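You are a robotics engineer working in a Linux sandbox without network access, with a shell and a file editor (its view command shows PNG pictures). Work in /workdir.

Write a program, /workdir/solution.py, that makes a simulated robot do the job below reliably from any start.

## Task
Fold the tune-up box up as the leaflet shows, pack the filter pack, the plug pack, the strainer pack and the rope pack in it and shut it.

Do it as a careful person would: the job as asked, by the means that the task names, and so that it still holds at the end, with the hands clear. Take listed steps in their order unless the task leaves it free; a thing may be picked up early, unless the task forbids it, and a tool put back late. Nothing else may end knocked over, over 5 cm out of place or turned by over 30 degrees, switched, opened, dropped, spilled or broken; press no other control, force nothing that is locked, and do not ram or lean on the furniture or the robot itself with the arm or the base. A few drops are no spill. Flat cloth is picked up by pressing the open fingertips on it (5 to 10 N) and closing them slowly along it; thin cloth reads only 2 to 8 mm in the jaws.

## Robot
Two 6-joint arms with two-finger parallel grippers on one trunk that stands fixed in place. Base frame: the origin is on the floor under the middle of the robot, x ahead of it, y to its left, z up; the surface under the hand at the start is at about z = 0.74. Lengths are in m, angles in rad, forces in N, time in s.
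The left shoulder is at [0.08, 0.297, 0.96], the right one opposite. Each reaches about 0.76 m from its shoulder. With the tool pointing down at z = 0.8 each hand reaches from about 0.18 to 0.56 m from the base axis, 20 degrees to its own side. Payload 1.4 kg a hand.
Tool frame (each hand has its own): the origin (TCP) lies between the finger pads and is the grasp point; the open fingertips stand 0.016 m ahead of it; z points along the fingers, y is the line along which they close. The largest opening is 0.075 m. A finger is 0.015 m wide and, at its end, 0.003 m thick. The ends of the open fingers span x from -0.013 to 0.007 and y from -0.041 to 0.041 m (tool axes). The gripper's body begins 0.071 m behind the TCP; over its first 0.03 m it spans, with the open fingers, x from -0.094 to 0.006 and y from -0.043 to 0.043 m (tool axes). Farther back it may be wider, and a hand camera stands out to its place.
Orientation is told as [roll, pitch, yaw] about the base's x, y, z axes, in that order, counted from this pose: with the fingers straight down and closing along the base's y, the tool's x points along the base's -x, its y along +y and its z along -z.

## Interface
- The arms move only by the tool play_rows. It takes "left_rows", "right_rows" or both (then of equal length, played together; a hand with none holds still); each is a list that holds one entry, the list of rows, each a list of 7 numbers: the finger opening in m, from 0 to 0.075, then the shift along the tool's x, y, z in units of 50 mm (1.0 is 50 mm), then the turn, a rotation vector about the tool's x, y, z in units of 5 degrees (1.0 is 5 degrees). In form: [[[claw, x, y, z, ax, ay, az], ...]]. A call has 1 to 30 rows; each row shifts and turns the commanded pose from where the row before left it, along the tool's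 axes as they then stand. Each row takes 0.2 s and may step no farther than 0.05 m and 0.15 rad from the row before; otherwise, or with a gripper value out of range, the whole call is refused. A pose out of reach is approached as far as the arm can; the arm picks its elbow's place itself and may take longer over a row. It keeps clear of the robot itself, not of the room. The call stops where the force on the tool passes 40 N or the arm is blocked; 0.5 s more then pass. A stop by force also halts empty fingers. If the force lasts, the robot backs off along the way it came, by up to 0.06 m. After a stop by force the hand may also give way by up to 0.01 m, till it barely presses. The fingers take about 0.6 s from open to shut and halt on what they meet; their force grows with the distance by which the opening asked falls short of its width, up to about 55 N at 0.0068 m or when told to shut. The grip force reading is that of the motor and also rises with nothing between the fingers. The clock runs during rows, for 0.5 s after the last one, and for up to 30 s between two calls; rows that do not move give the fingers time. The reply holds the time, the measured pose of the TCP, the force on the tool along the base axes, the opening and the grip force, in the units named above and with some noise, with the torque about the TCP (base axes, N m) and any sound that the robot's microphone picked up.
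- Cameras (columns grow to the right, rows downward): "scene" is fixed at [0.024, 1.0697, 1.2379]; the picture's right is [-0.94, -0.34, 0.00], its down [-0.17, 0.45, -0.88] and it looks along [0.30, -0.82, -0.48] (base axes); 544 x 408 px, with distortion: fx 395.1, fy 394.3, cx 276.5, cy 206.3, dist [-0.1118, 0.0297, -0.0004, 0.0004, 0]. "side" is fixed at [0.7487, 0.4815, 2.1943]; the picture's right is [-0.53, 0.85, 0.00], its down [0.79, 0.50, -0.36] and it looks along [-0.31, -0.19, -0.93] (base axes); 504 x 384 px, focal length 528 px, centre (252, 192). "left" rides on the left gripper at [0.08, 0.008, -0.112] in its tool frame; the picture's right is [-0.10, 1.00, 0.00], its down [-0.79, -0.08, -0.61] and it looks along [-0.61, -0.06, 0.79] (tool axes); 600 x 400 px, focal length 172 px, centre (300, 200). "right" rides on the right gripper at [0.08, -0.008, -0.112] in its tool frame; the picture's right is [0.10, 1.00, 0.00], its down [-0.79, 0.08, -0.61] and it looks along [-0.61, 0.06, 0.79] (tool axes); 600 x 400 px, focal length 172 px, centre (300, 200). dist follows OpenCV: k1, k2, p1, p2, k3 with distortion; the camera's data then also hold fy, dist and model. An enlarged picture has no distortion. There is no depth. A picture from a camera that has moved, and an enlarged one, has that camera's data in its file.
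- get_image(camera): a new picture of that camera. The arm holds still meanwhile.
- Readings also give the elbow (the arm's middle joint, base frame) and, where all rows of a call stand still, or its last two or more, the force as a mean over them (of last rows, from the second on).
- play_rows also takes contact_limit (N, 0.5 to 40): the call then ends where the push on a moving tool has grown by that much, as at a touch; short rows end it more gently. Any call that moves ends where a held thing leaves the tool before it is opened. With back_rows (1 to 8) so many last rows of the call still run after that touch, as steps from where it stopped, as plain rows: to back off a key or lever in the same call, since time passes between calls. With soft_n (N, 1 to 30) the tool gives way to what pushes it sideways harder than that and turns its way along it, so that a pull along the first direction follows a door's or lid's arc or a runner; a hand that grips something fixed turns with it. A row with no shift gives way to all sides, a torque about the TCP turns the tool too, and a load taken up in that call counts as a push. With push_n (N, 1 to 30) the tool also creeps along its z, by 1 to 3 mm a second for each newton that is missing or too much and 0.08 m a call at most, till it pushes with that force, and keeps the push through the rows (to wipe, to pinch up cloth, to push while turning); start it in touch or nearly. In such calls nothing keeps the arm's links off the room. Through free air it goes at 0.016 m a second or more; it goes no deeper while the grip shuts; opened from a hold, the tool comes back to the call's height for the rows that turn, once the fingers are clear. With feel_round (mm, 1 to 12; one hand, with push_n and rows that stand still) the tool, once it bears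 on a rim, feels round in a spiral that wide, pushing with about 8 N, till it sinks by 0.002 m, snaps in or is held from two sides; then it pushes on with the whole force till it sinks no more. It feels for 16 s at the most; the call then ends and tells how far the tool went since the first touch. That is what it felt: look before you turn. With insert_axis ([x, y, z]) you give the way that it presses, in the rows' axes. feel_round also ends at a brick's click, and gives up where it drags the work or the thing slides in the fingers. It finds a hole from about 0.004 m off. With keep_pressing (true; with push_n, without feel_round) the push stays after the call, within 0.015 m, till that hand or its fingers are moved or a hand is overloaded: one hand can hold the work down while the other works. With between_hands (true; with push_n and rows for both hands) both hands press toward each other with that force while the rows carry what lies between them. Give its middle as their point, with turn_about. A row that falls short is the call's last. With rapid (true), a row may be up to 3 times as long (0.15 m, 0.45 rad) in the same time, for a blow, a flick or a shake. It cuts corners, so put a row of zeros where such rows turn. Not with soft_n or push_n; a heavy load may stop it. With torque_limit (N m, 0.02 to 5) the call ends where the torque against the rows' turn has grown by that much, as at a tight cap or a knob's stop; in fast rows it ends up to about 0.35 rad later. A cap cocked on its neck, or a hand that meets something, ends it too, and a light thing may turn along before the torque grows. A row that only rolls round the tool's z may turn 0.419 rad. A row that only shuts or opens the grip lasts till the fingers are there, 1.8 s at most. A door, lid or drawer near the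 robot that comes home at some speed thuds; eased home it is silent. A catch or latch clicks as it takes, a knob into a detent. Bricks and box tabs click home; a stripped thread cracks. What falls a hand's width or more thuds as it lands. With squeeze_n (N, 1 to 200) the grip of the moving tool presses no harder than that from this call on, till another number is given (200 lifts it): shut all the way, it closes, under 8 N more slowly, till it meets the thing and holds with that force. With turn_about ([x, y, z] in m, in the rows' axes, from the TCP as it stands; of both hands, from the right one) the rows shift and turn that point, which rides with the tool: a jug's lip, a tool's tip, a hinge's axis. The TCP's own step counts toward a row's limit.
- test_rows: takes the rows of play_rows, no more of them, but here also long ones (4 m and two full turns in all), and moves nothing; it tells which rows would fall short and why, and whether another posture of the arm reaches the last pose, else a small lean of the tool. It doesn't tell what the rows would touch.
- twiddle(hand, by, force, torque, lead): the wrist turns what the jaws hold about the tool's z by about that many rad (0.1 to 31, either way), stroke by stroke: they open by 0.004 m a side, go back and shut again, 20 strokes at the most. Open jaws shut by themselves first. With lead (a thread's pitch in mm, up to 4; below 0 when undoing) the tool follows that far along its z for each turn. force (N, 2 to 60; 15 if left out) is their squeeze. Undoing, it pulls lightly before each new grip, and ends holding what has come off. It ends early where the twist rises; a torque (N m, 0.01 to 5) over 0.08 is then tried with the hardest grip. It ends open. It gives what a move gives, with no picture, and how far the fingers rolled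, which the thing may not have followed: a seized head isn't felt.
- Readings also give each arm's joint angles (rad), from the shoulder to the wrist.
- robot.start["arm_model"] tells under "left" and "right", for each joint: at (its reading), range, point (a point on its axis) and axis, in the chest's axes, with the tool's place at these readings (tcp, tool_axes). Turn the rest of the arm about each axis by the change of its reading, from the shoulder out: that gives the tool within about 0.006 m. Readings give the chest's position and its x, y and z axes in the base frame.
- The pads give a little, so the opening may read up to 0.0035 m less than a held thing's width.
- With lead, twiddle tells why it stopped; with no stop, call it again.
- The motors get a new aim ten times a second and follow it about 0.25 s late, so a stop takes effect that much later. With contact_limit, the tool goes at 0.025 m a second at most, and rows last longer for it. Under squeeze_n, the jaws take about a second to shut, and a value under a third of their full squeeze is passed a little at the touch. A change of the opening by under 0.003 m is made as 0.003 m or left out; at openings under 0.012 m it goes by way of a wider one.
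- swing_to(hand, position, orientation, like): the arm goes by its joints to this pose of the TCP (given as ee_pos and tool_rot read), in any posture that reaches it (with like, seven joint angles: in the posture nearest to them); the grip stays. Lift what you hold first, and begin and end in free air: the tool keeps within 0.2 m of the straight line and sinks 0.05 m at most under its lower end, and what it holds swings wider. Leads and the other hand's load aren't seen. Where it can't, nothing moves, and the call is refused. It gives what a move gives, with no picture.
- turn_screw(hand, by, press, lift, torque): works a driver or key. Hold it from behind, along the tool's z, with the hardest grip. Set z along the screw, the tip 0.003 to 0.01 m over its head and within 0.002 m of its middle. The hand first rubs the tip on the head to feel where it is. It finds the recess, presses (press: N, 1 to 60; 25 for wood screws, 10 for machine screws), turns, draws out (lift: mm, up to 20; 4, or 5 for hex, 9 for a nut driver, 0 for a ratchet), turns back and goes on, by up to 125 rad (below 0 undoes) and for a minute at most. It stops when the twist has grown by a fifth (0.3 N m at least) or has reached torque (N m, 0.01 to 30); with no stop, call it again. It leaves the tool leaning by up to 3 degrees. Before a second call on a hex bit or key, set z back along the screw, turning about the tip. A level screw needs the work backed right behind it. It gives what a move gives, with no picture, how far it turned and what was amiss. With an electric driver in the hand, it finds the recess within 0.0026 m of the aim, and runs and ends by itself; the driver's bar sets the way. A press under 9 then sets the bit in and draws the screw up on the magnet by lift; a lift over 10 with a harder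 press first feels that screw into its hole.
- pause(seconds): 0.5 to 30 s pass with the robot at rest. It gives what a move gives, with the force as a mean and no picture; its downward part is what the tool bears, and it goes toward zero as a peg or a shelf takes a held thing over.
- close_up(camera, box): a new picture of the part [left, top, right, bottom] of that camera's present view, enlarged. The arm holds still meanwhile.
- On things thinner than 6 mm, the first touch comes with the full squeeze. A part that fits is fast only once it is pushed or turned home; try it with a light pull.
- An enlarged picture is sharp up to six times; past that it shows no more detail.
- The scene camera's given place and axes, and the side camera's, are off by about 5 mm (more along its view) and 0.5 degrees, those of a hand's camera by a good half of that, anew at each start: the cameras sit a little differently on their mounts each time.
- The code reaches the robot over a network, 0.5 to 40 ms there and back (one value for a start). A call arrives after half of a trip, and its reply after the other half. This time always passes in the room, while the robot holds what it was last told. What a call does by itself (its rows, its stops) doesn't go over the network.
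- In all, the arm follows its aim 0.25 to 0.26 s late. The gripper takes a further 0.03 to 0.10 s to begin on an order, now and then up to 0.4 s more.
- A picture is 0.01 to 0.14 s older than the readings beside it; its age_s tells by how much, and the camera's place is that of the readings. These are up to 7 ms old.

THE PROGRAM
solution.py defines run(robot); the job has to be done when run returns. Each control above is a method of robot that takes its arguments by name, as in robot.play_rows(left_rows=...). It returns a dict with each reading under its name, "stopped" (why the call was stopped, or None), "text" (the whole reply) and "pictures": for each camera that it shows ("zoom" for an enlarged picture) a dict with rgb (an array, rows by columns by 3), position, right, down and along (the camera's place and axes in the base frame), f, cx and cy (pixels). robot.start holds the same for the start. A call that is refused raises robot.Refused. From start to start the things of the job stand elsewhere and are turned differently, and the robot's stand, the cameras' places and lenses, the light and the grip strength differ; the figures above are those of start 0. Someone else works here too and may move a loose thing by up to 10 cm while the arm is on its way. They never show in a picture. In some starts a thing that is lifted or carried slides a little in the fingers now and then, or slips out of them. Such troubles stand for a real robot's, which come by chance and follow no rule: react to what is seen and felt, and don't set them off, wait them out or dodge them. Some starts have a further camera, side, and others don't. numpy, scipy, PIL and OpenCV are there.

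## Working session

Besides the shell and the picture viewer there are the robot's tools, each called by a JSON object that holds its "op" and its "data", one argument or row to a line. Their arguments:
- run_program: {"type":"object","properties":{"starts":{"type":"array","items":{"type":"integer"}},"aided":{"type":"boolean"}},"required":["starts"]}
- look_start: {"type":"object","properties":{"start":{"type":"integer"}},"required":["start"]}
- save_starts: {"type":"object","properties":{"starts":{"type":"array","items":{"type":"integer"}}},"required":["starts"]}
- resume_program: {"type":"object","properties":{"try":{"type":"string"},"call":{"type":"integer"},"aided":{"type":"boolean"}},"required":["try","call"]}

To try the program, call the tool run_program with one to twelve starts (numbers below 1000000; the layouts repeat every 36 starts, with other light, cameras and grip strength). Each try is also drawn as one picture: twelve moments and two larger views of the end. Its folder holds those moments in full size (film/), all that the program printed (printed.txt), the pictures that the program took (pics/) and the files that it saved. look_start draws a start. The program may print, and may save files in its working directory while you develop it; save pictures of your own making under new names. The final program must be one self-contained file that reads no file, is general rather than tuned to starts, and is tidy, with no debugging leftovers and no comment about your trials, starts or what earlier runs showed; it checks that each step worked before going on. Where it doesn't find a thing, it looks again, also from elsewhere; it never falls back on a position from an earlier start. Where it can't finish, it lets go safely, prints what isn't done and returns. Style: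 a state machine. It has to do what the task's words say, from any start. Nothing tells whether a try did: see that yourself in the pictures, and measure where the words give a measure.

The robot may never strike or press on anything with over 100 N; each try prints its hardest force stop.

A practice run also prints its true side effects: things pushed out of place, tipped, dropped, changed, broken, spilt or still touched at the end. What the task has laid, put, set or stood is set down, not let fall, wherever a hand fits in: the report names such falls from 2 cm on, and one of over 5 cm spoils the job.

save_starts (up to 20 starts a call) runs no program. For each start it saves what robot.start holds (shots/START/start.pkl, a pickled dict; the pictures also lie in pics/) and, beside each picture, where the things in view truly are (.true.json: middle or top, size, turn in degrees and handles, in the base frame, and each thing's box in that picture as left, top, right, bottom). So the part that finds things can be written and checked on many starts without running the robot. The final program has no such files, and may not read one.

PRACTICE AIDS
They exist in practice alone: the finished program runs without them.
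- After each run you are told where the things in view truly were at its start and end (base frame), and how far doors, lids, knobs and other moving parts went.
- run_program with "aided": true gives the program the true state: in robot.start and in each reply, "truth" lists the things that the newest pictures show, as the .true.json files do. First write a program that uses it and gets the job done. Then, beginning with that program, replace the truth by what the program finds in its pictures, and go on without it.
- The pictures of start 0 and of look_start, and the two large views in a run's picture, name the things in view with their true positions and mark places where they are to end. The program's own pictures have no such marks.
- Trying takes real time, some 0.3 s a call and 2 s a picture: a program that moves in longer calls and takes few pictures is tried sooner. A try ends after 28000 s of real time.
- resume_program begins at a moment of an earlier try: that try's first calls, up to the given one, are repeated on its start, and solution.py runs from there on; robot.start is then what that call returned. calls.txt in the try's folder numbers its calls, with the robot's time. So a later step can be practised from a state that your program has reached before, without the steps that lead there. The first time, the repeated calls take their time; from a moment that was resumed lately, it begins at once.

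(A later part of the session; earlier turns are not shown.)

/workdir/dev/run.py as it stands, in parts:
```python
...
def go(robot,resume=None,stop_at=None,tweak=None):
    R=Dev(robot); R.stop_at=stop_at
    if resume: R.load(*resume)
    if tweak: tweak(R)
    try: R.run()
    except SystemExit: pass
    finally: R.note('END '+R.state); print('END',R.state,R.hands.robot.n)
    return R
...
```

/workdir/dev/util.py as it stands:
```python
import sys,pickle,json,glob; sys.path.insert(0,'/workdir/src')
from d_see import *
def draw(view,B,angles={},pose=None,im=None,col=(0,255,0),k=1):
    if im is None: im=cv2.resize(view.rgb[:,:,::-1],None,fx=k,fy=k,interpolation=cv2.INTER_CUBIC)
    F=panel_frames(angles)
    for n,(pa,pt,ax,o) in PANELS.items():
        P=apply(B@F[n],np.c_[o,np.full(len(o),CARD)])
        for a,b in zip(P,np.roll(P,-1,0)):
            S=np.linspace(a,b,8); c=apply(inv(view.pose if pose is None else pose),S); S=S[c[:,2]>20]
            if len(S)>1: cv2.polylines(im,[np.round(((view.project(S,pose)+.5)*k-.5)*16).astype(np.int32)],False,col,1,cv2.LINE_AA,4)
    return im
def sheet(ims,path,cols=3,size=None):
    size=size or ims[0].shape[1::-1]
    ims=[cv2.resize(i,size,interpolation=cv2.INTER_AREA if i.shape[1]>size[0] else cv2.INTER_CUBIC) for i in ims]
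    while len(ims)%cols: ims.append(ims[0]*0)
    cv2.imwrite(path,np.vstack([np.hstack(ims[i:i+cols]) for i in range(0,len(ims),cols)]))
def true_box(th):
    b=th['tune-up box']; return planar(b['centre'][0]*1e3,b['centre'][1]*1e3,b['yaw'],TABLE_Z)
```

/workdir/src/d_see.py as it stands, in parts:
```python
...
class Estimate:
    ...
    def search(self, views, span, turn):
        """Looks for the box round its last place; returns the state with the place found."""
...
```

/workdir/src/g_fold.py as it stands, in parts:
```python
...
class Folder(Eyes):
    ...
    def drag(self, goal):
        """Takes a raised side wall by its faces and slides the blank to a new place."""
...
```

View /workdir/view/a.png

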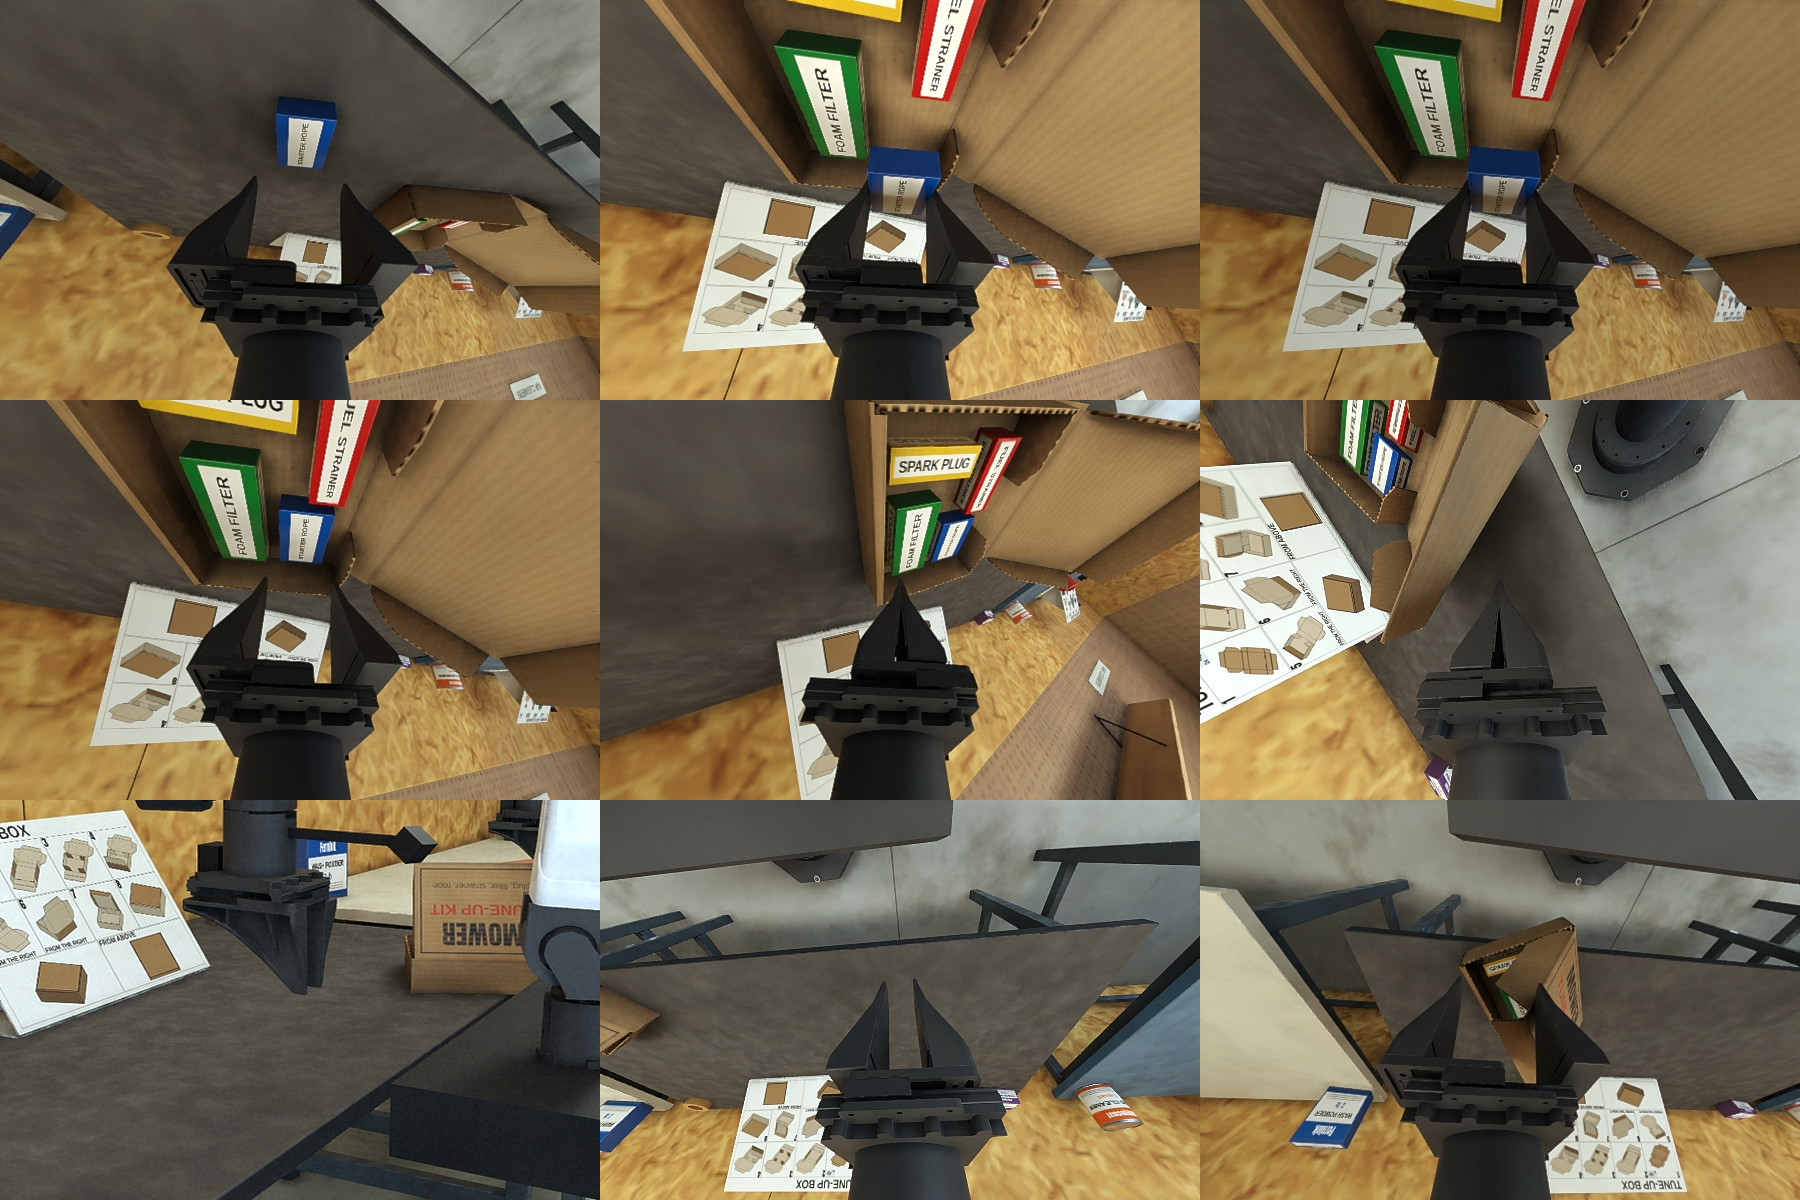

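```bash
cd /workdir; python3 - <<'E'
import sys,glob; sys.path.insert(0,'dev')
from util import *
import cv2
p='runs/131_start204/pics/'
fs=['459_right','460_zoom','495_left','496_zoom','505_right','537_zoom','538_left','546_zoom','553_right']
sheet([cv2.imread(p+f+'.png') for f in fs],'view/a.png',cols=3,size=(660,440))
E
for f in runs/130_start104 runs/130_start102; do awk '/== roll_front_wall/{f=1} /== raise_back/{f=0} f' $f/log.txt | grep -v "best\|#" | grep -E "sweep|shut|down|work|!!| v[0-9]+ at|roll 40|hold" | cut -c1-170; echo; done
```

```text
[433] 738s    v94 at 404,51,0  ERR 21,6,0
[449] 760s shut <moved 1,-2,0> | l -10,-161,0 F=-1,-4,24 g=63.9/11N
[456] 769s roll 40 {I=38} | l -16,-148,11 F=1,-4,22 g=51.8/13N
[463] 782s    v96 at 394,51,0 R=9/1 I=9/19 ERR 10,8,0
[465] 796s    v97 at 399,49,0 R=9/1 I=9/19 ERR 15,6,0
[474] 808s    v99 at 389,-19,-10 R=8/1 I=10/19 nS=81/80 fS=83/83 ERR 10,8,0
[476] 815s    v100 at 391,-19,-10 R=8/1 I=10/19 ERR 12,8,0
[481] 821s hold | l -38,31,3 F=2,3,17 g=0.0/39N
[483] 824s    v101 at 389,-20,-10 R=8/1 I=10/19 ERR 10,7,0
[485] 827s sweep 0 -40,-107,2 | r -40,-194,2 F=-1,-5,2 g=0.0/44N
[486] 828s sweep 0 -40,-103,14 {R=3 I=27} | r -40,-189,14 F=2,-7,1 g=0.0/44N
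[487] 829s sweep 0 -39,-90,34 {F=4 R=10 I=37} | r -39,-177,34 F=1,-4,-1 g=0.0/44N
[488] 830s sweep 0 -39,-74,55 {F=16 R=12 I=41} | r -39,-165,52 F=0,-3,-2 g=9.9/0N
[489] 832s sweep 0 -39,-45,80 {F=40} | r -39,-144,71 F=1,-2,0 g=29.5/0N
[490] 833s sweep 0 -40,-8,94 {F=68 R=9 I=36 nS=78 nFE=84} | r -40,-114,80 F=0,-1,0 g=47.4/0N
[491] 834s sweep -1 -39,19,93 {F=84 nFE=88 fFE=89} | r -39,-90,77 F=-2,-1,2 g=55.5/0N
[492] 836s sweep -1 -39,35,80 {F=91 R=14 I=46 nFE=93 fFE=96} | r -39,-77,65 F=-2,-4,4 g=60.5/1N
[493] 837s sweep 0 -39,41,65 {R=12 I=71} | r -39,-74,54 F=-1,-3,5 g=60.5/0N
[494] 838s sweep 0 -39,40,56 {R=10 I=85 fFE=94} | r -39,-72,48 F=0,-2,9 g=53.9/0N
[495] 839s sweep -1 -40,39,49 {I=94 nS=80 nFE=91} | r -40,-71,45 F=2,-2,16 g=48.0/0N
[496] 841s sweep -3 -41,36,43 {R=12 I=100 fFE=92} | r -41,-71,41 F=1,-1,22 g=42.5/1N
[497] 842s sweep -7 -42,30,38 {I=106 nS=82 nFE=90 fFE=90} | r -42,-73,37 F=2,1,26 g=36.0/15N
[498] 843s sweep -10 -41,21,33 {R=18 I=112 nS=83} | r -41,-76,32 F=0,3,21 g=32.9/16N
[499] 844s shut {R=22 I=114} | r -40,-77,31 F=1,4,18 g=29.5/19N
[503] 850s down 0 {R=51 I=121 nS=88 fS=88} | r -51,-81,22 F=3,-1,12 g=13.3/3N
[504] 852s down 4 | r -52,-81,21 F=1,-2,18 g=13.3/4N
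[506] 854s work {R=61 I=112} | r -52,-83,19 F=-1,-2,24 g=13.0/3N
[507] 855s work {R=65 I=115} | r -53,-84,19 F=4,1,23 g=9.3/27N
[508] 856s work {R=69 I=108} | r -53,-84,16 F=2,-1,28 g=13.0/0N
[509] 857s work | r -53,-84,14 F=2,0,27 g=13.0/0N
[510] 859s work | r -54,-85,14 F=-2,-2,28 g=9.9/30N
[511] 860s work {R=89 I=92} | r -53,-85,10 F=1,1,30 g=13.0/0N heard=click, click
[520] 869s    v103 at 390,-21,-10 F=88/90 R=80/88 I=99/91 ERR 11,7,1

[443] 744s    v104 at 398,55,1  ERR 10,-2,1
[462] 769s shut | l -8,-162,2 F=-1,-2,24 g=61.6/12N
[469] 778s roll 40 {R=8 I=39} | l -10,-152,14 F=-1,-3,21 g=51.6/14N
[476] 790s    v106 at 400,51,1 R=8/1 I=9/19 ERR 11,-1,1
[478] 805s    v107 at 401,51,1 R=8/1 I=9/19 ERR 12,-1,1
[487] 815s    v109 at 363,1,0 R=8/1 I=9/19 nS=72/74 fS=83/83 ERR 11,-1,1
[490] 825s    v110 at 363,1,0 R=8/1 I=9/19 ERR 11,-1,1
[495] 831s hold | l -35,56,5 F=0,0,14 g=0.0/38N
[497] 833s    v111 at 363,-1,0 R=8/1 I=9/19 ERR 11,-3,1
[500] 837s sweep 0 -40,-106,3 | r -40,-193,3 F=0,-2,1 g=0.0/40N
[501] 838s sweep -1 -40,-101,18 {F=3 R=4 I=25} | r -40,-188,18 F=0,-2,-1 g=0.0/39N
[502] 840s sweep -0 -40,-90,37 {F=9 R=8 I=33} | r -40,-176,37 F=1,-2,-2 g=0.0/40N
[503] 841s sweep 0 -39,-73,56 {F=19 R=11 I=38} | r -39,-164,54 F=0,-3,-3 g=9.8/0N
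[504] 842s sweep 0 -39,-45,80 {F=42} | r -39,-144,71 F=1,-3,-2 g=29.6/0N
[505] 844s sweep 0 -40,-11,93 {F=65 I=35 fS=80 fFE=84} | r -40,-117,79 F=2,-2,-1 g=47.6/0N
[506] 845s sweep 0 -40,18,92 {F=82 R=9 nFE=87 fFE=88} | r -40,-91,76 F=-2,-3,2 g=55.6/0N
[507] 846s sweep 0 -40,35,79 {F=91 R=12 I=41 nFE=96 fFE=94} | r -40,-77,64 F=-1,-3,4 g=59.6/0N
[508] 848s sweep 0 -41,43,66 {F=93 I=58 nS=76 nFE=101 fFE=105} | r -41,-72,55 F=-1,-1,7 g=59.6/1N
[509] 849s sweep -0 -41,43,60 {I=70} | r -41,-70,52 F=1,-3,16 g=54.0/1N
[510] 850s sweep -3 -43,41,54 {R=10 I=77 nS=78} | r -43,-69,48 F=2,-4,22 g=48.6/1N
[511] 851s sweep -6 -45,39,48 {I=81 fFE=103} | r -45,-68,44 F=1,-1,26 g=42.4/2N
[512] 852s sweep -10 -45,35,45 {R=6 I=88 nS=79 fFE=100} | r -45,-69,43 F=4,4,31 g=38.8/16N
[513] 853s sweep -10 -44,26,43 {I=93 nFE=99} | r -44,-71,42 F=0,2,28 g=38.4/16N
[514] 857s shut {F=90 R=17 I=121 nS=85 nFE=90 fS=85 fFE=90} | r -42,-78,35 F=0,4,16 g=20.6/20N
[517] 862s down 0 {R=47 nS=87 fS=87} | r -53,-79,23 F=3,-2,10 g=13.6/7N
[520] 866s down 4 {R=52} | r -54,-80,20 F=2,-3,14 g=13.0/2N
[521] 867s down 8 | r -54,-80,19 F=1,0,20 g=12.8/2N
[522] 868s work {R=60 I=114} | r -56,-81,17 F=2,0,22 g=12.8/1N
[523] 870s work {R=64 I=116} | r -55,-81,17 F=2,0,21 g=8.6/27N
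[524] 870s work {R=69 I=108} | r -56,-81,15 F=0,-1,26 g=12.6/0N
[525] 871s work | r -57,-81,14 F=2,0,27 g=12.6/0N
[526] 872s work | r -57,-82,13 F=-1,-1,27 g=9.6/27N
[527] 874s work | r -57,-83,10 F=1,1,29 g=12.4/0N
[528] 874s work | r -58,-82,9 F=-1,-3,33 g=12.4/0N
[529] 876s work {R=71} | r -58,-82,10 F=8,4,31 g=8.8/28N
[530] 876s work {R=89 I=92 nS=89 fS=89} | r -58,-82,8 F=1,-1,30 g=12.8/0N heard=click, click
[539] 886s    v113 at 362,1,0 F=89/90 R=80/88 I=99/92 ERR 10,0,1
```

View /workdir/view/a.png

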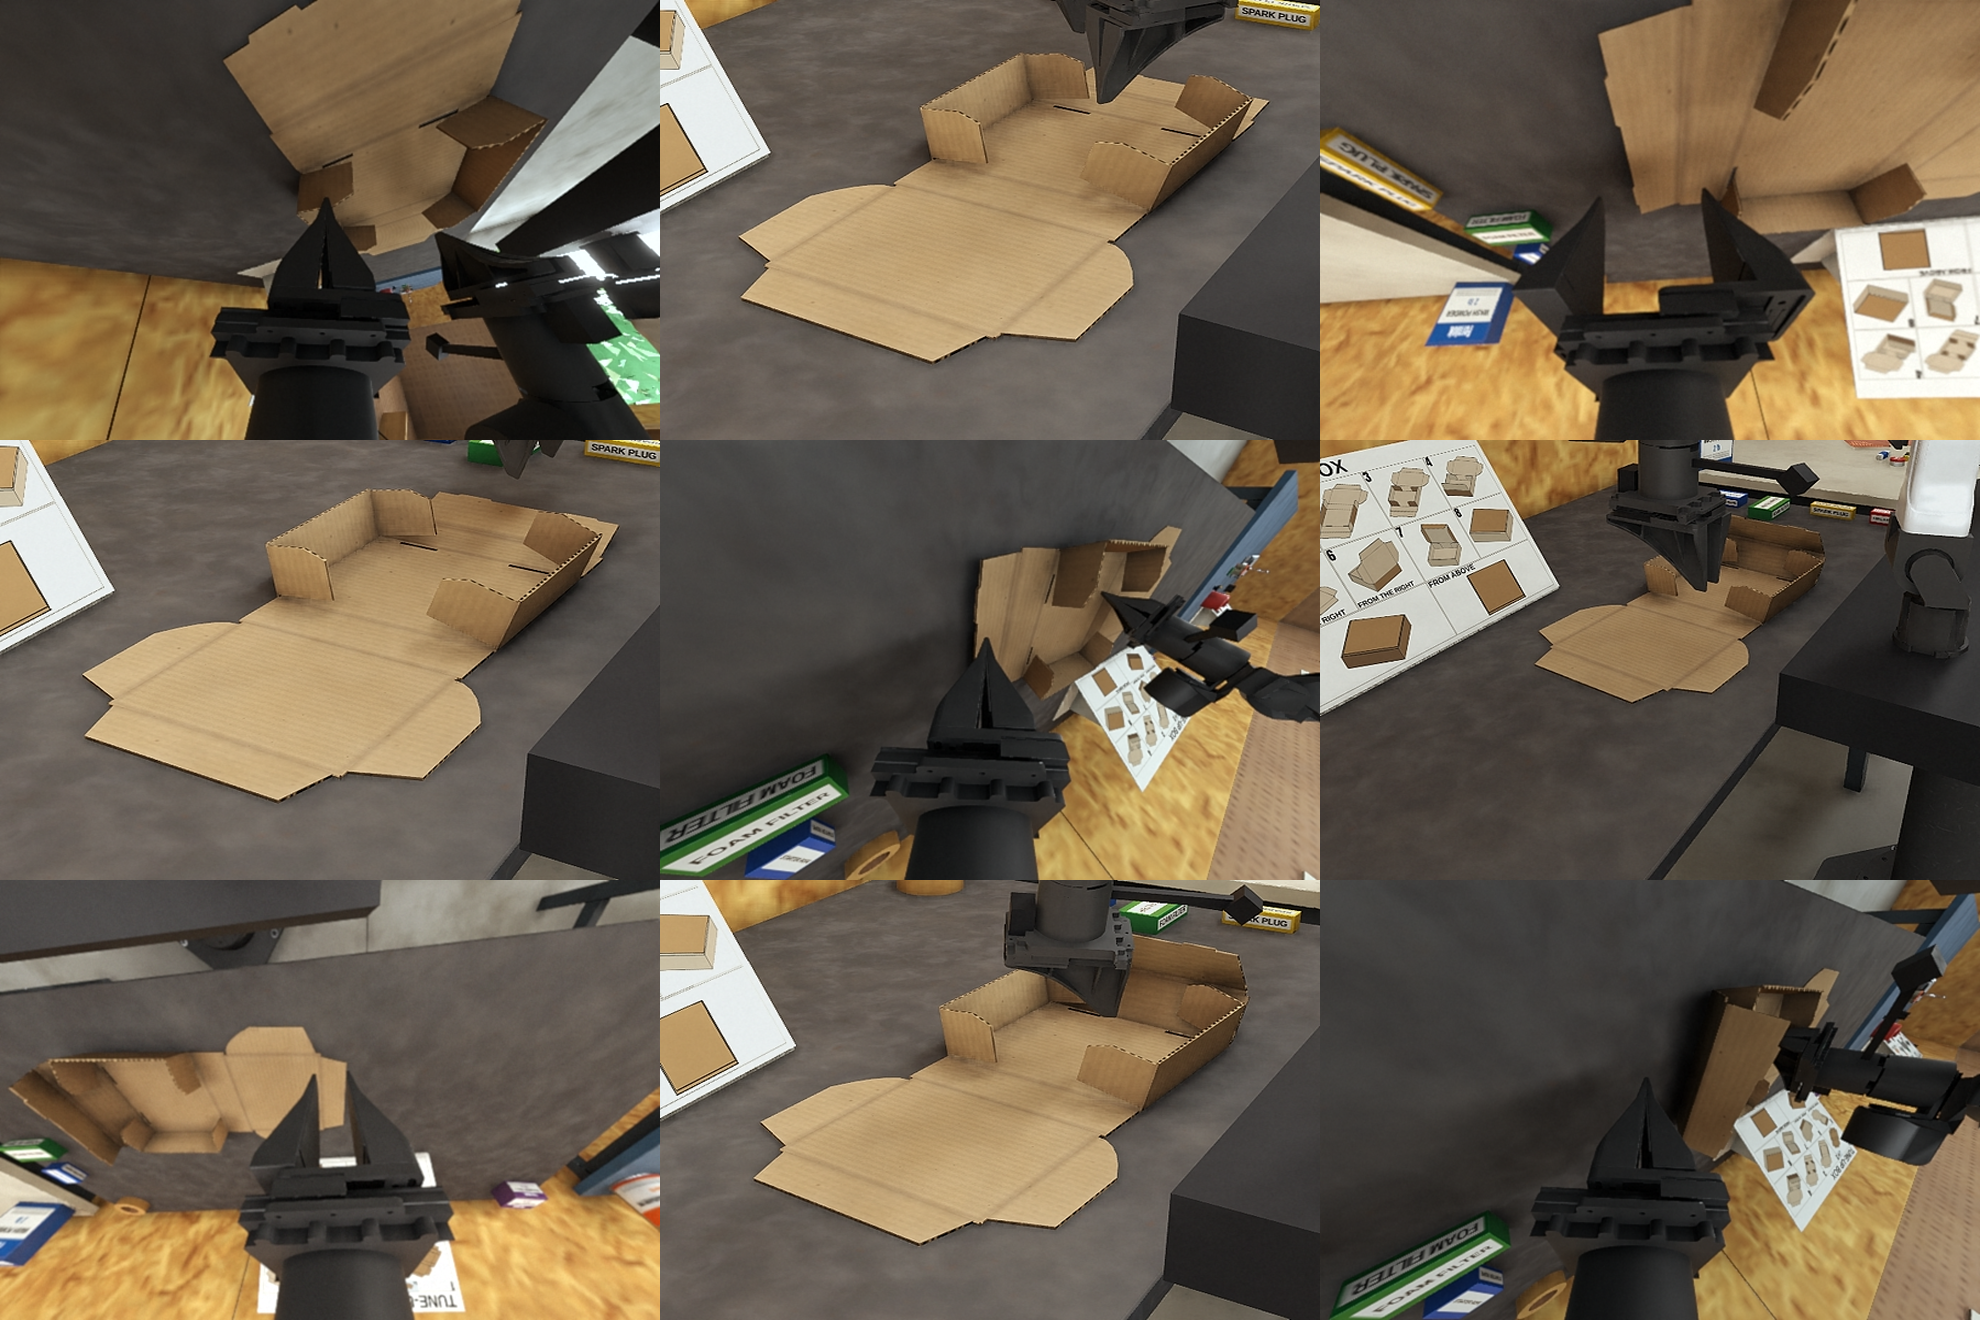

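```bash
cd /workdir; cat > /tmp/sides.py <<'E'
import glob,re,sys
for f in sorted(glob.glob('runs/1[123][0-9]_*/log.txt'))+sorted(glob.glob('runs/1[0][0-9]_*/log.txt'))[:0]:
    a={}; out=[]; st=None; n=0; mx=0; work=0; seen=False
    for l in open(f):
        m=re.search(r'\{([^}]*)\}',l)
        if m:
            for kv in m[1].split():
                k,v=kv.split('='); a[k]=int(v)
        s=lambda:f"{a.get('nS')}/{a.get('fS')}"
        m=re.search(r'== (\w+)',l)
        if m and m[1]!=st:
            st=m[1]
            if st in('turn_ears','roll_front_wall'): out.append(st[:4]+' '+s())
            if st=='raise_back_wall': out.append('LOCKED'); break
        if 'gripped' in l and st in('turn_ears','roll_front_wall'): b=s(); w=re.search(r'\| (\w) (-?\d+)',l); dr=1
        if 'dragged' in l and st in('turn_ears','roll_front_wall'): seen=True
        elif seen and ' at ' in l: out.append(f"drag({w[1]}{w[2]}) "+s()); seen=False
        if 'sweep' in l:
            if n%14==0 and not mx: out.append('SWEEP '+s()+f" E{a.get('nFE')}/{a.get('fFE')}")
            mx=max(mx,1,int(re.search(r'F=-?\d+,-?\d+,(-?\d+)',l)[1])); I=a.get('I')
        if ' work' in l: work+=1
    if mx: print(f[5:-8],' '.join(out),'Fmax',mx,'Iend',I,'work',work)
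E
python3 /tmp/sides.py; awk '/== roll_front_wall/{f=1} f' runs/130_start102/log.txt | grep -v best | sed -n '/v107/,/v110/p' | cut -c1-200
```

```text
110_start0 turn 77/83 drag(l-102) 77/83 roll 74/84 drag(l-104) 78/84 SWEEP 78/84 E87/87 LOCKED Fmax 23 Iend 110 work 6
110_start1 turn 79/81 drag(l-102) 80/81 roll 75/81 drag(l-103) 80/81 SWEEP 80/81 E82/86 LOCKED Fmax 23 Iend 112 work 6
110_start2 turn 78/81 drag(l-103) 78/81 roll 74/81 drag(l-103) 78/81 drag(l-102) 78/81 SWEEP 78/81 E81/87 Fmax 24 Iend 108 work 6
110_start6 turn 80/81 drag(l-101) 80/81 roll 75/81 drag(l-103) 80/81 SWEEP 80/81 E83/87 LOCKED Fmax 23 Iend 108 work 6
112_start13 turn 82/80 drag(l-100) 82/80 drag(l-100) 82/80 roll 77/80 drag(l-101) 83/80 SWEEP 83/80 E83/85 LOCKED Fmax 24 Iend 112 work 9
112_start2 turn 80/81 drag(l-100) 80/81 roll 76/82 drag(l-101) 80/82 SWEEP 80/82 E81/87 Fmax 25 Iend 110 work 18
112_start29 turn 80/82 drag(l-101) 80/82 roll 75/83 drag(l-101) 80/83 SWEEP 80/83 E82/85 LOCKED Fmax 24 Iend 111 work 9
112_start3 turn 83/80 roll 78/77 drag(l-102) 83/77 SWEEP 83/77 E82/85 LOCKED Fmax 26 Iend 108 work 13
112_start35 turn 82/80 roll 79/79 drag(l-101) 82/80 SWEEP 82/80 E85/85 LOCKED Fmax 23 Iend 110 work 6
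112_start4 turn 83/83 drag(l-101) 83/83 roll 78/83 SWEEP 78/83 E83/85 LOCKED Fmax 24 Iend 110 work 6
112_start5 turn 84/81 drag(l-99) 84/81 drag(l-100) 84/81 roll 78/80 drag(l-99) 84/80 SWEEP 84/80 E82/87 LOCKED Fmax 22 Iend 112 work 6
112_start9 turn 79/83 roll 76/83 drag(l-103) 80/83 SWEEP 80/83 E85/91 LOCKED Fmax 23 Iend 111 work 13
113_start2 roll 76/82 drag(l-103) 80/82 SWEEP 80/82 E81/87 Fmax 24 Iend 110 work 13
114_start2 roll 76/82 drag(l-102) 80/82 SWEEP 80/82 E81/87 Fmax 23 Iend 110 work 6
118_start1 turn 83/83 drag(l-100) 83/83 roll 78/83 drag(l-101) 83/83 SWEEP 83/83 E82/87 LOCKED Fmax 22 Iend 112 work 3
118_start10 turn 80/82 roll 77/82 drag(l100) 77/82 SWEEP 77/82 E83/84 LOCKED Fmax 26 Iend 109 work 6
118_start11 turn 84/82 roll 82/82 drag(l-100) 85/82 SWEEP 85/82 E85/76 LOCKED Fmax 25 Iend 113 work 3
118_start12 turn 83/80 drag(l-100) 83/80 roll 78/80 drag(l-84) 83/80 SWEEP 83/80 E80/86 LOCKED Fmax 21 Iend 109 work 9
118_start14 turn 78/83 drag(l-102) 78/83 roll 75/84 drag(l-102) 78/84 SWEEP 78/84 E79/87 LOCKED Fmax 25 Iend 112 work 6
118_start28 turn 79/84 roll 74/84 drag(l-103) 80/84 SWEEP 80/84 E84/84 LOCKED Fmax 24 Iend 108 work 6
118_start35 turn 81/80 roll 77/79 drag(l-103) 82/79 SWEEP 82/79 E81/82 LOCKED Fmax 27 Iend 112 work 6
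118_start6 turn 77/80 drag(l-102) 77/80 roll 73/81 drag(l-104) 78/81 SWEEP 78/81 E83/84 LOCKED Fmax 26 Iend 108 work 6
118_start7 turn 82/83 drag(l-100) 83/83 roll 77/84 drag(l-102) 83/84 SWEEP 83/84 E83/85 LOCKED Fmax 16 Iend 115 work 6
118_start8 turn 82/83 roll 80/83 drag(l-101) 83/83 SWEEP 83/83 E85/74 LOCKED Fmax 27 Iend 109 work 6
121_start38 turn 81/80 roll 76/80 SWEEP 76/80 E82/85 LOCKED Fmax 26 Iend 109 work 6
121_start39 turn 82/83 roll 78/79 drag(l-103) 83/79 drag(l-100) 83/79 SWEEP 83/79 E82/86 LOCKED Fmax 26 Iend 110 work 6
121_start40 turn 79/81 drag(l-101) 79/81 roll 75/81 SWEEP 75/81 E83/88 LOCKED Fmax 24 Iend 112 work 6
121_start51 turn 79/84 roll 76/83 drag(l-103) 80/83 SWEEP 80/83 E78/87 LOCKED Fmax 25 Iend 110 work 6
121_start52 turn 80/80 roll 75/81 drag(l-101) 80/81 SWEEP 80/81 E83/85 LOCKED Fmax 27 Iend 110 work 3
121_start53 turn 79/80 drag(l-100) 79/80 roll 73/80 drag(l-101) 79/80 SWEEP 79/80 E83/87 LOCKED Fmax 23 Iend 108 work 6
121_start54 turn 78/83 roll 76/82 drag(l-103) 79/84 SWEEP 79/84 E84/82 LOCKED Fmax 31 Iend 117 work 6
121_start55 turn 80/80 roll 75/80 drag(l-102) 80/80 SWEEP 80/80 E80/86 LOCKED Fmax 30 Iend 92 work 6
121_start56 turn 82/84 drag(l-99) 83/84 roll 78/84 drag(l-101) 83/84 SWEEP 83/84 E83/85 LOCKED Fmax 19 Iend 112 work 6
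121_start57 turn 82/79 roll 77/78 drag(l-101) 82/78 SWEEP 82/78 E81/88 LOCKED Fmax 29 Iend 102 work 6
121_start58 turn 84/79 drag(l-100) 84/79 roll 78/79 SWEEP 78/79 E84/87 LOCKED Fmax 25 Iend 110 work 6
121_start59 turn 83/83 roll 77/83 SWEEP 77/83 E84/82 LOCKED Fmax 26 Iend 109 work 3
128_start77 turn 79/81 drag(l-100) 79/81 drag(l-99) 79/81 drag(l-100) 80/81 roll 75/81 SWEEP 75/81 E83/84 LOCKED Fmax 26 Iend 111 work 6
130_start101 turn 80/80 roll 74/80 drag(l-103) 80/80 SWEEP 80/80 E83/85 LOCKED Fmax 27 Iend 109 work 9
130_start102 turn 80/83 drag(l-101) 80/83 roll 74/83 drag(l99) 74/83 SWEEP 74/83 E82/79 LOCKED Fmax 31 Iend 93 work 9
130_start103 turn 82/80 drag(l-99) 82/80 drag(l-100) 82/80 drag(l-99) 82/80 roll 77/81 drag(l-103) 83/81 SWEEP 83/81 E82/86 LOCKED Fmax 25 Iend 110 work 6
130_start104 turn 80/83 drag(l-102) 80/83 roll 75/84 drag(l-104) 80/84 SWEEP 80/84 E79/86 LOCKED Fmax 26 Iend 112 work 6
[478] 805s    v107 at 401,51,1 R=8/1 I=9/19 ERR 12,-1,1
[480] 809s gripped {fS=90} <moved 3,0,0> | l 99,-39,28 F=0,0,0 g=2.4/23N
[483] 813s dragged <moved -40,-49,-1> | l 57,-90,28 F=4,-2,2 g=2.4/23N
[487] 815s fit l+s 24 0.98 d=2,1,0 {fS=83}
[487] 815s    v109 at 363,1,0 R=8/1 I=9/19 nS=72/74 fS=83/83 ERR 11,-1,1
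[490] 825s fit l 0 0.99 d=0,0,0
[490] 825s    v110 at 363,1,0 R=8/1 I=9/19 ERR 11,-1,1
```

```bash
cd /workdir; cat > solution.py <<'E'
import sys; sys.path.insert(0,'/workdir/dev')
from run import *
def run(robot): go(robot,stop_at=lambda R:R.hands.robot.n>1200 or R.tries.get("get over the troubles",0)>4 or R.tries.get("lock the front wall",0)>2 or R.tries.get("shut the lid",0)>1)
E
```

```text
(no output)
```

{"op": "run_program", "data": {
  "starts": [201,204],
  "aided": true
}}

```text
start 201: the program ran to its end; ended at 1545 s after 957 calls; force stops 0; side effects: none; picture: runs/132_start201/film.png
truly, at the start (base frame, m): tune-up box middle [0.462, 0.039, 0.741], turned -1.0 degrees; filter pack middle [0.372, -0.276, 0.753], turned 173.0 degrees; tune-up box inside top [0.462, 0.041, 0.743], turned -1.0 degrees; plug pack middle [0.489, -0.223, 0.752], turned 16.0 degrees; strainer pack middle [0.621, -0.353, 0.754], turned 8.0 degrees; rope pack middle [0.631, -0.236, 0.752], turned -141.0 degrees; tune-up box left side middle [0.339, 0.042, 0.741], turned to 0.0 degrees (shut 90.0, open 0.0); tune-up box left front ear middle [0.337, -0.071, 0.741], turned to -0.0 degrees (shut 90.0, open 0.0); tune-up box left back ear middle [0.341, 0.154, 0.741], turned to 0.0 degrees (shut 90.0, open 0.0); tune-up box front wall middle [0.46, -0.074, 0.741], turned to -0.0 degrees (shut 90.0, open 0.0); tune-up box inner wall middle [0.459, -0.133, 0.741], turned to -0.0 degrees (shut 90.0, open 0.0); tune-up box wall top middle [0.459, -0.104, 0.741], turned to -0.0 degrees (shut 90.0, open 0.0); tune-up box back wall middle [0.464, 0.153, 0.741], turned to -0.0 degrees (shut 90.0, open 0.0); tune-up box left lid wing middle [0.354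, 0.266, 0.741], turned to 0.0 degrees (shut 90.0, open 0.0); tune-up box lid middle [0.466, 0.261, 0.741], turned to 0.0 degrees (shut 90.0, open 0.0); tune-up box right side middle [0.585, 0.037, 0.741], turned to 0.0 degrees (shut 90.0, open 0.0)
truly, at the end (base frame, m): tune-up box middle [0.392, -0.028, 0.741], turned -1.0 degrees; filter pack middle [0.418, -0.057, 0.756], turned 180.0 degrees; tune-up box inside top [0.392, -0.026, 0.743], turned -1.0 degrees; plug pack middle [0.333, -0.047, 0.755], turned 89.0 degrees; strainer pack middle [0.351, 0.025, 0.757], turned -1.0 degrees; rope pack middle [0.432, 0.007, 0.755], turned 180.0 degrees; tune-up box left front ear middle [0.324, -0.111, 0.768], turned to 89.6 degrees (shut 90.0, open 0.0); tune-up box wall top middle [0.391, -0.111, 0.795], turned to 82.4 degrees (shut 90.0, open 0.0); tune-up box front wall middle [0.391, -0.115, 0.768], turned to 89.5 degrees (shut 90.0, open 0.0); tune-up box inner wall middle [0.392, -0.108, 0.769], turned to 96.8 degrees (shut 90.0, open 0.0); tune-up box lid flap middle [0.392, -0.103, 0.768], turned to 86.0 degrees (shut 90.0, open 0.0); tune-up box left back ear middle [0.326, 0.056, 0.768], turned to 89.5 degrees (shut 90.0, open 0.0); tune-up box right front ear middle [0.459, -0.112, 0.768], turned to 89.6 degrees (shut 90.0, open 0.0); tune-up box back wall middle [0.393, 0.06, 0.768], turned to 87.7 degrees (shut 90.0, open 0.0); tune-up box left side middle [0.296, -0.027, 0.768], turned to 89.9 degrees (shut 90.0, open 0.0); tune-up box left lid wing middle [0.3, -0.023, 0.772], turned to 88.1 degrees (shut 90.0, open 0.0)
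truly, parts that move: tune-up box left side turns from 90 (shut) to 0 (open) degrees: 0 at the start, 0 to 134.2 on the way, 89.9 at the end; tune-up box left front ear turns from 90 (shut) to 0 (open) degrees: -0 at the start, -0.2 to 136.4 on the way, 89.6 at the end; tune-up box left back ear turns from 90 (shut) to 0 (open) degrees: 0 at the start, -0.2 to 142.8 on the way, 89.5 at the end; tune-up box front wall turns from 90 (shut) to 0 (open) degrees: -0 at the start, -0.1 to 91.1 on the way, 89.5 at the end; tune-up box inner wall turns from 90 (shut) to 0 (open) degrees: -0 at the start, -0.1 to 122.6 on the way, 96.8 at the end; tune-up box wall top turns from 90 (shut) to 0 (open) degrees: -0 at the start, -0 to 82.6 on the way, 82.4 at the end; tune-up box back wall turns from 90 (shut) to 0 (open) degrees: -0 at the start, -0.4 to 90.5 on the way, 87.7 at the end; tune-up box left lid wing turns from 90 (shut) to 0 (open) degrees: 0 at the start, 0 to 149 on the way, 88.1 at the end
raise_sides: the far side did not bend
The box is folded, packed and shut.
END done 957

start 204: the program ran to its end; ended at 1544 s after 958 calls; force stops 0; side effects: none; picture: runs/132_start204/film.png
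truly, at the start (base frame, m): tune-up box middle [0.481, 0.108, 0.741], turned 16.0 degrees; filter pack middle [0.257, 0.05, 0.753], turned 6.0 degrees; tune-up box inside top [0.48, 0.11, 0.743], turned 16.0 degrees; plug pack middle [0.332, -0.136, 0.752], turned -16.0 degrees; strainer pack middle [0.432, -0.168, 0.754], turned -71.0 degrees; rope pack middle [0.636, -0.144, 0.752], turned 87.0 degrees; tune-up box left back ear middle [0.332, 0.184, 0.741], turned to 0.0 degrees (shut 90.0, open 0.0); tune-up box left side middle [0.362, 0.075, 0.741], turned to 0.0 degrees (shut 90.0, open 0.0); tune-up box left front ear middle [0.392, -0.033, 0.741], turned to -0.0 degrees (shut 90.0, open 0.0); tune-up box left lid wing middle [0.312, 0.295, 0.741], turned to 0.0 degrees (shut 90.0, open 0.0); tune-up box back wall middle [0.45, 0.217, 0.741], turned to -0.0 degrees (shut 90.0, open 0.0); tune-up box inner wall middle [0.527, -0.058, 0.741], turned to -0.0 degrees (shut 90.0, open 0.0); tune-up box wall top middle [0.519, -0.03, 0.741], turned to -0.0 degrees (shut 90.0, open 0.0); tune-up box lid middle [0.421, 0.322, 0.741], turned to 0.0 degrees (shut 90.0, open 0.0); tune-up box front wall middle [0.511, -0.001, 0.741], turned to -0.0 degrees (shut 90.0, open 0.0); tune-up box lid flap middle [0.394, 0.421, 0.741], turned to 0.0 degrees (shut 90.0, open 0.0)
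truly, at the end (base frame, m): tune-up box middle [0.388, -0.028, 0.741], turned 1.0 degrees; filter pack middle [0.413, -0.057, 0.756], turned 1.0 degrees; tune-up box inside top [0.388, -0.026, 0.743], turned 1.0 degrees; plug pack middle [0.331, -0.045, 0.755], turned 90.0 degrees; strainer pack middle [0.348, 0.026, 0.757], turned -179.0 degrees; rope pack middle [0.429, 0.01, 0.755], turned 0.0 degrees; tune-up box left front ear middle [0.322, -0.112, 0.768], turned to 89.6 degrees (shut 90.0, open 0.0); tune-up box wall top middle [0.389, -0.112, 0.795], turned to 86.1 degrees (shut 90.0, open 0.0); tune-up box front wall middle [0.389, -0.115, 0.768], turned to 89.5 degrees (shut 90.0, open 0.0); tune-up box inner wall middle [0.389, -0.108, 0.769], turned to 93.1 degrees (shut 90.0, open 0.0); tune-up box lid flap middle [0.389, -0.103, 0.766], turned to 85.4 degrees (shut 90.0, open 0.0); tune-up box left back ear middle [0.32, 0.055, 0.768], turned to 89.5 degrees (shut 90.0, open 0.0); tune-up box right front ear middle [0.456, -0.111, 0.768], turned to 89.6 degrees (shut 90.0, open 0.0); tune-up box back wall middle [0.387, 0.06, 0.768], turned to 87.7 degrees (shut 90.0, open 0.0); tune-up box left side middle [0.292, -0.029, 0.768], turned to 90.4 degrees (shut 90.0, open 0.0); tune-up box left lid wing middle [0.296, -0.025, 0.771], turned to 91.2 degrees (shut 90.0, open 0.0)
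truly, parts that move: tune-up box left back ear turns from 90 (shut) to 0 (open) degrees: 0 at the start, -4.1 to 140 on the way, 89.5 at the end; tune-up box left side turns from 90 (shut) to 0 (open) degrees: 0 at the start, 0 to 137.3 on the way, 90.4 at the end; tune-up box left front ear turns from 90 (shut) to 0 (open) degrees: -0 at the start, -4 to 139.7 on the way, 89.6 at the end; tune-up box left lid wing turns from 90 (shut) to 0 (open) degrees: 0 at the start, 0 to 154 on the way, 91.2 at the end; tune-up box back wall turns from 90 (shut) to 0 (open) degrees: -0 at the start, -0 to 90.5 on the way, 87.7 at the end; tune-up box inner wall turns from 90 (shut) to 0 (open) degrees: -0 at the start, -0 to 121.7 on the way, 93.1 at the end; tune-up box wall top turns from 90 (shut) to 0 (open) degrees: -0 at the start, -0 to 86.3 on the way, 86.1 at the end; tune-up box lid turns from 90 (shut) to 0 (open) degrees: 0 at the start, -0.7 to 94.3 on the way, 94.3 at the end
make_room: the plug pack is not where it was
The box is folded, packed and shut.
END done 958
```

```bash
cd /workdir; cp dev/solution_131.py solution.py; awk '/== shut_lid/{f=1} f' runs/132_start201/log.txt | grep -v "best" | cut -c1-200 | head -50; awk '/== roll_front_wall/{f=1} /== raise_back/{f=0} f' runs/132_start204/log.txt | grep -v "best\|#" | grep -E "sweep|shut|down|work|!!| v[0-9]+ at|roll 40|hold|==|RECOV" | cut -c1-190
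```

```text
[917] 1459s == shut_lid
[919] 1466s fit r 0 0.90 d=0,0,0
[919] 1466s    v182 at 384,-23,-1  ERR -7,1,-1
[924] 1471s touched 3 | r -2,-82,57 F=-4,-3,9 g=0.0/39N
[925] 1472s pressed | r -3,-83,56 F=3,-1,10 g=0.0/38N
[925] 1472s holding | r -3,-83,56 F=3,-1,10 g=0.0/38N
[927] 1474s fit l 0 0.96 d=-3,1,0
[927] 1474s    v183 at 381,-22,-1  ERR -10,2,-1
[929] 1483s swept {B=90 L=50 nBE=90} | l 0,50,91 F=0,0,4 g=0.0/36N
[931] 1490s taken {L=62 fBE=90} | l 1,52,89 F=-1,-1,1 g=0.0/36N | r 1,-59,122 F=2,2,1 g=47.9/0N
[932] 1494s backed | l -1,93,37 F=-1,1,1 g=0.0/36N | r 1,-59,122 F=1,1,0 g=47.9/0N
[933] 1496s tuck 63 85 x=0,0,0 {B=87 L=71 T=65} | l -1,93,37 F=0,1,-1 g=0.0/36N | r 0,-59,111 F=2,1,0 g=40.3/1N
[934] 1497s tuck 63 85 x=-0,4,1 {T=68} | l -1,94,37 F=-1,1,0 g=0.0/36N | r 0,-57,112 F=0,-2,0 g=40.3/0N
[935] 1498s tuck 64 102 x=-0,4,1 {B=86 L=73 T=86} | l 0,94,37 F=-2,1,0 g=0.0/36N | r 0,-56,106 F=-1,-3,2 g=35.3/0N
[936] 1499s tuck 64 102 x=-1,6,2 {T=88} | l 0,95,37 F=-2,1,0 g=0.0/36N | r 0,-54,108 F=-1,-4,1 g=35.3/1N
[937] 1501s tuck 66 113 x=-1,6,2 {T=101} <moved 0,2,0> | l 0,95,37 F=-1,3,0 g=0.0/36N | r 0,-53,102 F=-1,-4,2 g=31.4/1N
[938] 1502s tuck 66 113 x=-3,8,3 | l 0,95,36 F=-1,4,1 g=0.0/36N | r 0,-52,101 F=1,-5,2 g=31.7/1N
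[939] 1502s tuck 66 113 x=-5,8,4 {T=104} | l 0,95,36 F=-2,5,0 g=0.0/36N | r 0,-52,102 F=-2,-5,1 g=31.7/2N
[940] 1504s tuck 72 113 x=-5,8,4 {L=79 T=109} | l 0,95,36 F=-2,4,0 g=0.0/36N | r 0,-54,87 F=0,-4,2 g=31.7/1N
[941] 1505s tuck 77 110 x=-5,8,4 {L=83} | l 0,95,36 F=-2,3,0 g=0.0/36N | r 0,-57,75 F=-1,-4,1 g=31.4/1N
[942] 1506s tuck 77 110 x=-6,6,5 {T=106} | l 0,94,36 F=0,5,-1 g=0.0/37N | r 1,-58,75 F=-3,-4,1 g=31.4/1N
[943] 1508s press 80 {T=92} <moved 1,-4,0> | l 0,94,36 F=1,-1,-1 g=0.0/36N | r 1,-66,71 F=1,1,-1 g=41.6/0N
[944] 1509s press 82 <moved 0,-2,-1> | l 0,94,36 F=1,0,0 g=0.0/36N | r 1,-71,70 F=-1,-1,1 g=48.5/0N
[945] 1511s press 84 {B=87 L=86} | l 0,94,36 F=1,0,0 g=0.0/37N | r 2,-74,71 F=-1,-1,0 g=51.5/0N
[946] 1512s press 88 {L=90 T=90} | l 0,95,36 F=1,-1,-1 g=0.0/36N | r 1,-76,64 F=-3,-2,1 g=51.5/0N
[947] 1513s press 92 {L=94 T=86} | l 0,95,36 F=1,-1,0 g=0.0/36N | r 1,-75,57 F=-2,-2,3 g=51.5/0N
[948] 1518s home | r 1,-75,57 F=-2,-1,2 g=51.5/0N
[951] 1522s == check_lid
[957] 1545s fit s+l+r 130 0.89 d=5,-5,0
[957] 1545s    v186 at 386,-27,-1 B=90/88 L=97/94 T=84/86
[957] 1545s END done
[436] 738s == roll_front_wall
[440] 751s    v110 at 401,50,-1 
[456] 773s shut <moved 0,-2,0> | l -9,-161,-2 F=0,-4,22 g=63.6/8N
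[463] 781s roll 40 {I=35} <moved 1,3,-1> | l -13,-149,9 F=3,-10,22 g=51.6/10N
[470] 794s    v112 at 404,49,-1 R=8/1 I=9/17
[470] 794s == roll_front_wall
[472] 802s    v113 at 403,51,-1 R=8/1 I=9/17
[483] 815s    v115 at 377,2,0 R=7/1 I=9/16 nS=82/82 fS=79/80
[485] 822s    v116 at 378,2,0 I=10/16
[489] 828s hold | l -41,34,4 F=-1,1,15 g=0.0/39N
[491] 830s    v117 at 374,1,0 I=10/16 ERR -8,1,0
[493] 833s sweep 0 -42,-107,4 | r -42,-194,4 F=-2,-3,1 g=0.0/40N
[494] 834s sweep 0 -42,-103,18 {F=2 R=6 I=23} | r -42,-189,18 F=-2,-2,0 g=0.0/40N
[495] 835s sweep 0 -41,-92,38 {F=7 R=10 I=31} | r -41,-178,38 F=-2,-3,1 g=0.0/40N
[496] 837s sweep 0 -40,-75,57 {F=17 R=14 I=36} | r -40,-166,54 F=0,-3,0 g=9.8/0N
[497] 838s sweep 0 -39,-46,81 {F=39 I=40} | r -39,-145,72 F=-1,-3,1 g=29.6/0N
[498] 839s sweep 0 -40,-12,93 {F=66 R=11 I=33 nFE=84} | r -40,-119,79 F=0,-1,1 g=47.6/0N
[499] 841s sweep 0 -41,18,94 {F=84 nS=80 nFE=88 fFE=88} | r -41,-91,78 F=-1,-2,1 g=56.4/0N
[500] 842s sweep 0 -41,35,81 {F=91 R=16 I=42 nFE=94 fFE=93} | r -41,-78,66 F=-2,-1,5 g=60.6/0N
[501] 843s sweep 0 -41,40,64 {I=68} | r -41,-74,53 F=-2,-1,4 g=60.6/1N
[502] 844s sweep 0 -42,38,53 {F=89 R=14 I=90 nFE=90 fFE=90} | r -41,-75,46 F=-2,-1,7 g=54.0/2N
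[503] 845s sweep 0 -42,38,48 {F=91 I=97 nFE=92 fFE=91} | r -42,-73,43 F=0,0,13 g=48.0/1N
[504] 846s sweep -2 -43,35,43 {R=15 I=101} | r -43,-72,40 F=2,-1,21 g=42.6/1N
[505] 848s sweep -5 -44,30,38 {R=17 I=105 nS=82 fS=82} | r -44,-73,37 F=1,1,24 g=34.4/12N
[506] 849s sweep -9 -44,22,34 {R=20 I=110 nFE=90 fFE=90} | r -44,-75,33 F=1,3,25 g=32.2/14N
[507] 850s shut {R=22 I=113} | r -44,-76,32 F=1,3,21 g=30.0/20N
[510] 854s down 0 {R=50 I=121 nS=88 fS=88} | r -52,-79,23 F=1,-2,10 g=13.6/4N
[511] 855s down 4 | r -52,-79,22 F=2,-1,17 g=13.6/5N
[512] 856s work {R=51} | r -54,-80,21 F=3,1,20 g=13.6/4N
[513] 857s work {R=57} | r -53,-83,21 F=2,0,20 g=8.8/26N
[514] 858s work {R=69 I=106} | r -54,-81,19 F=3,1,21 g=13.0/1N
[515] 859s work | r -55,-82,18 F=4,1,25 g=12.8/1N
[516] 860s work {I=109} | r -54,-83,18 F=0,-1,24 g=9.6/28N
[517] 861s work | r -55,-84,17 F=2,0,26 g=12.6/0N
[518] 862s work | r -55,-84,16 F=2,1,27 g=12.6/0N
[519] 863s work {R=72} | r -55,-85,15 F=-1,0,26 g=8.8/28N
[520] 865s work {R=86 I=94} | r -55,-86,12 F=2,0,27 g=13.0/1N heard=click, click
[529] 874s    v119 at 377,2,0 F=89/90 R=80/86 I=99/93
[529] 874s == roll_front_wall
```

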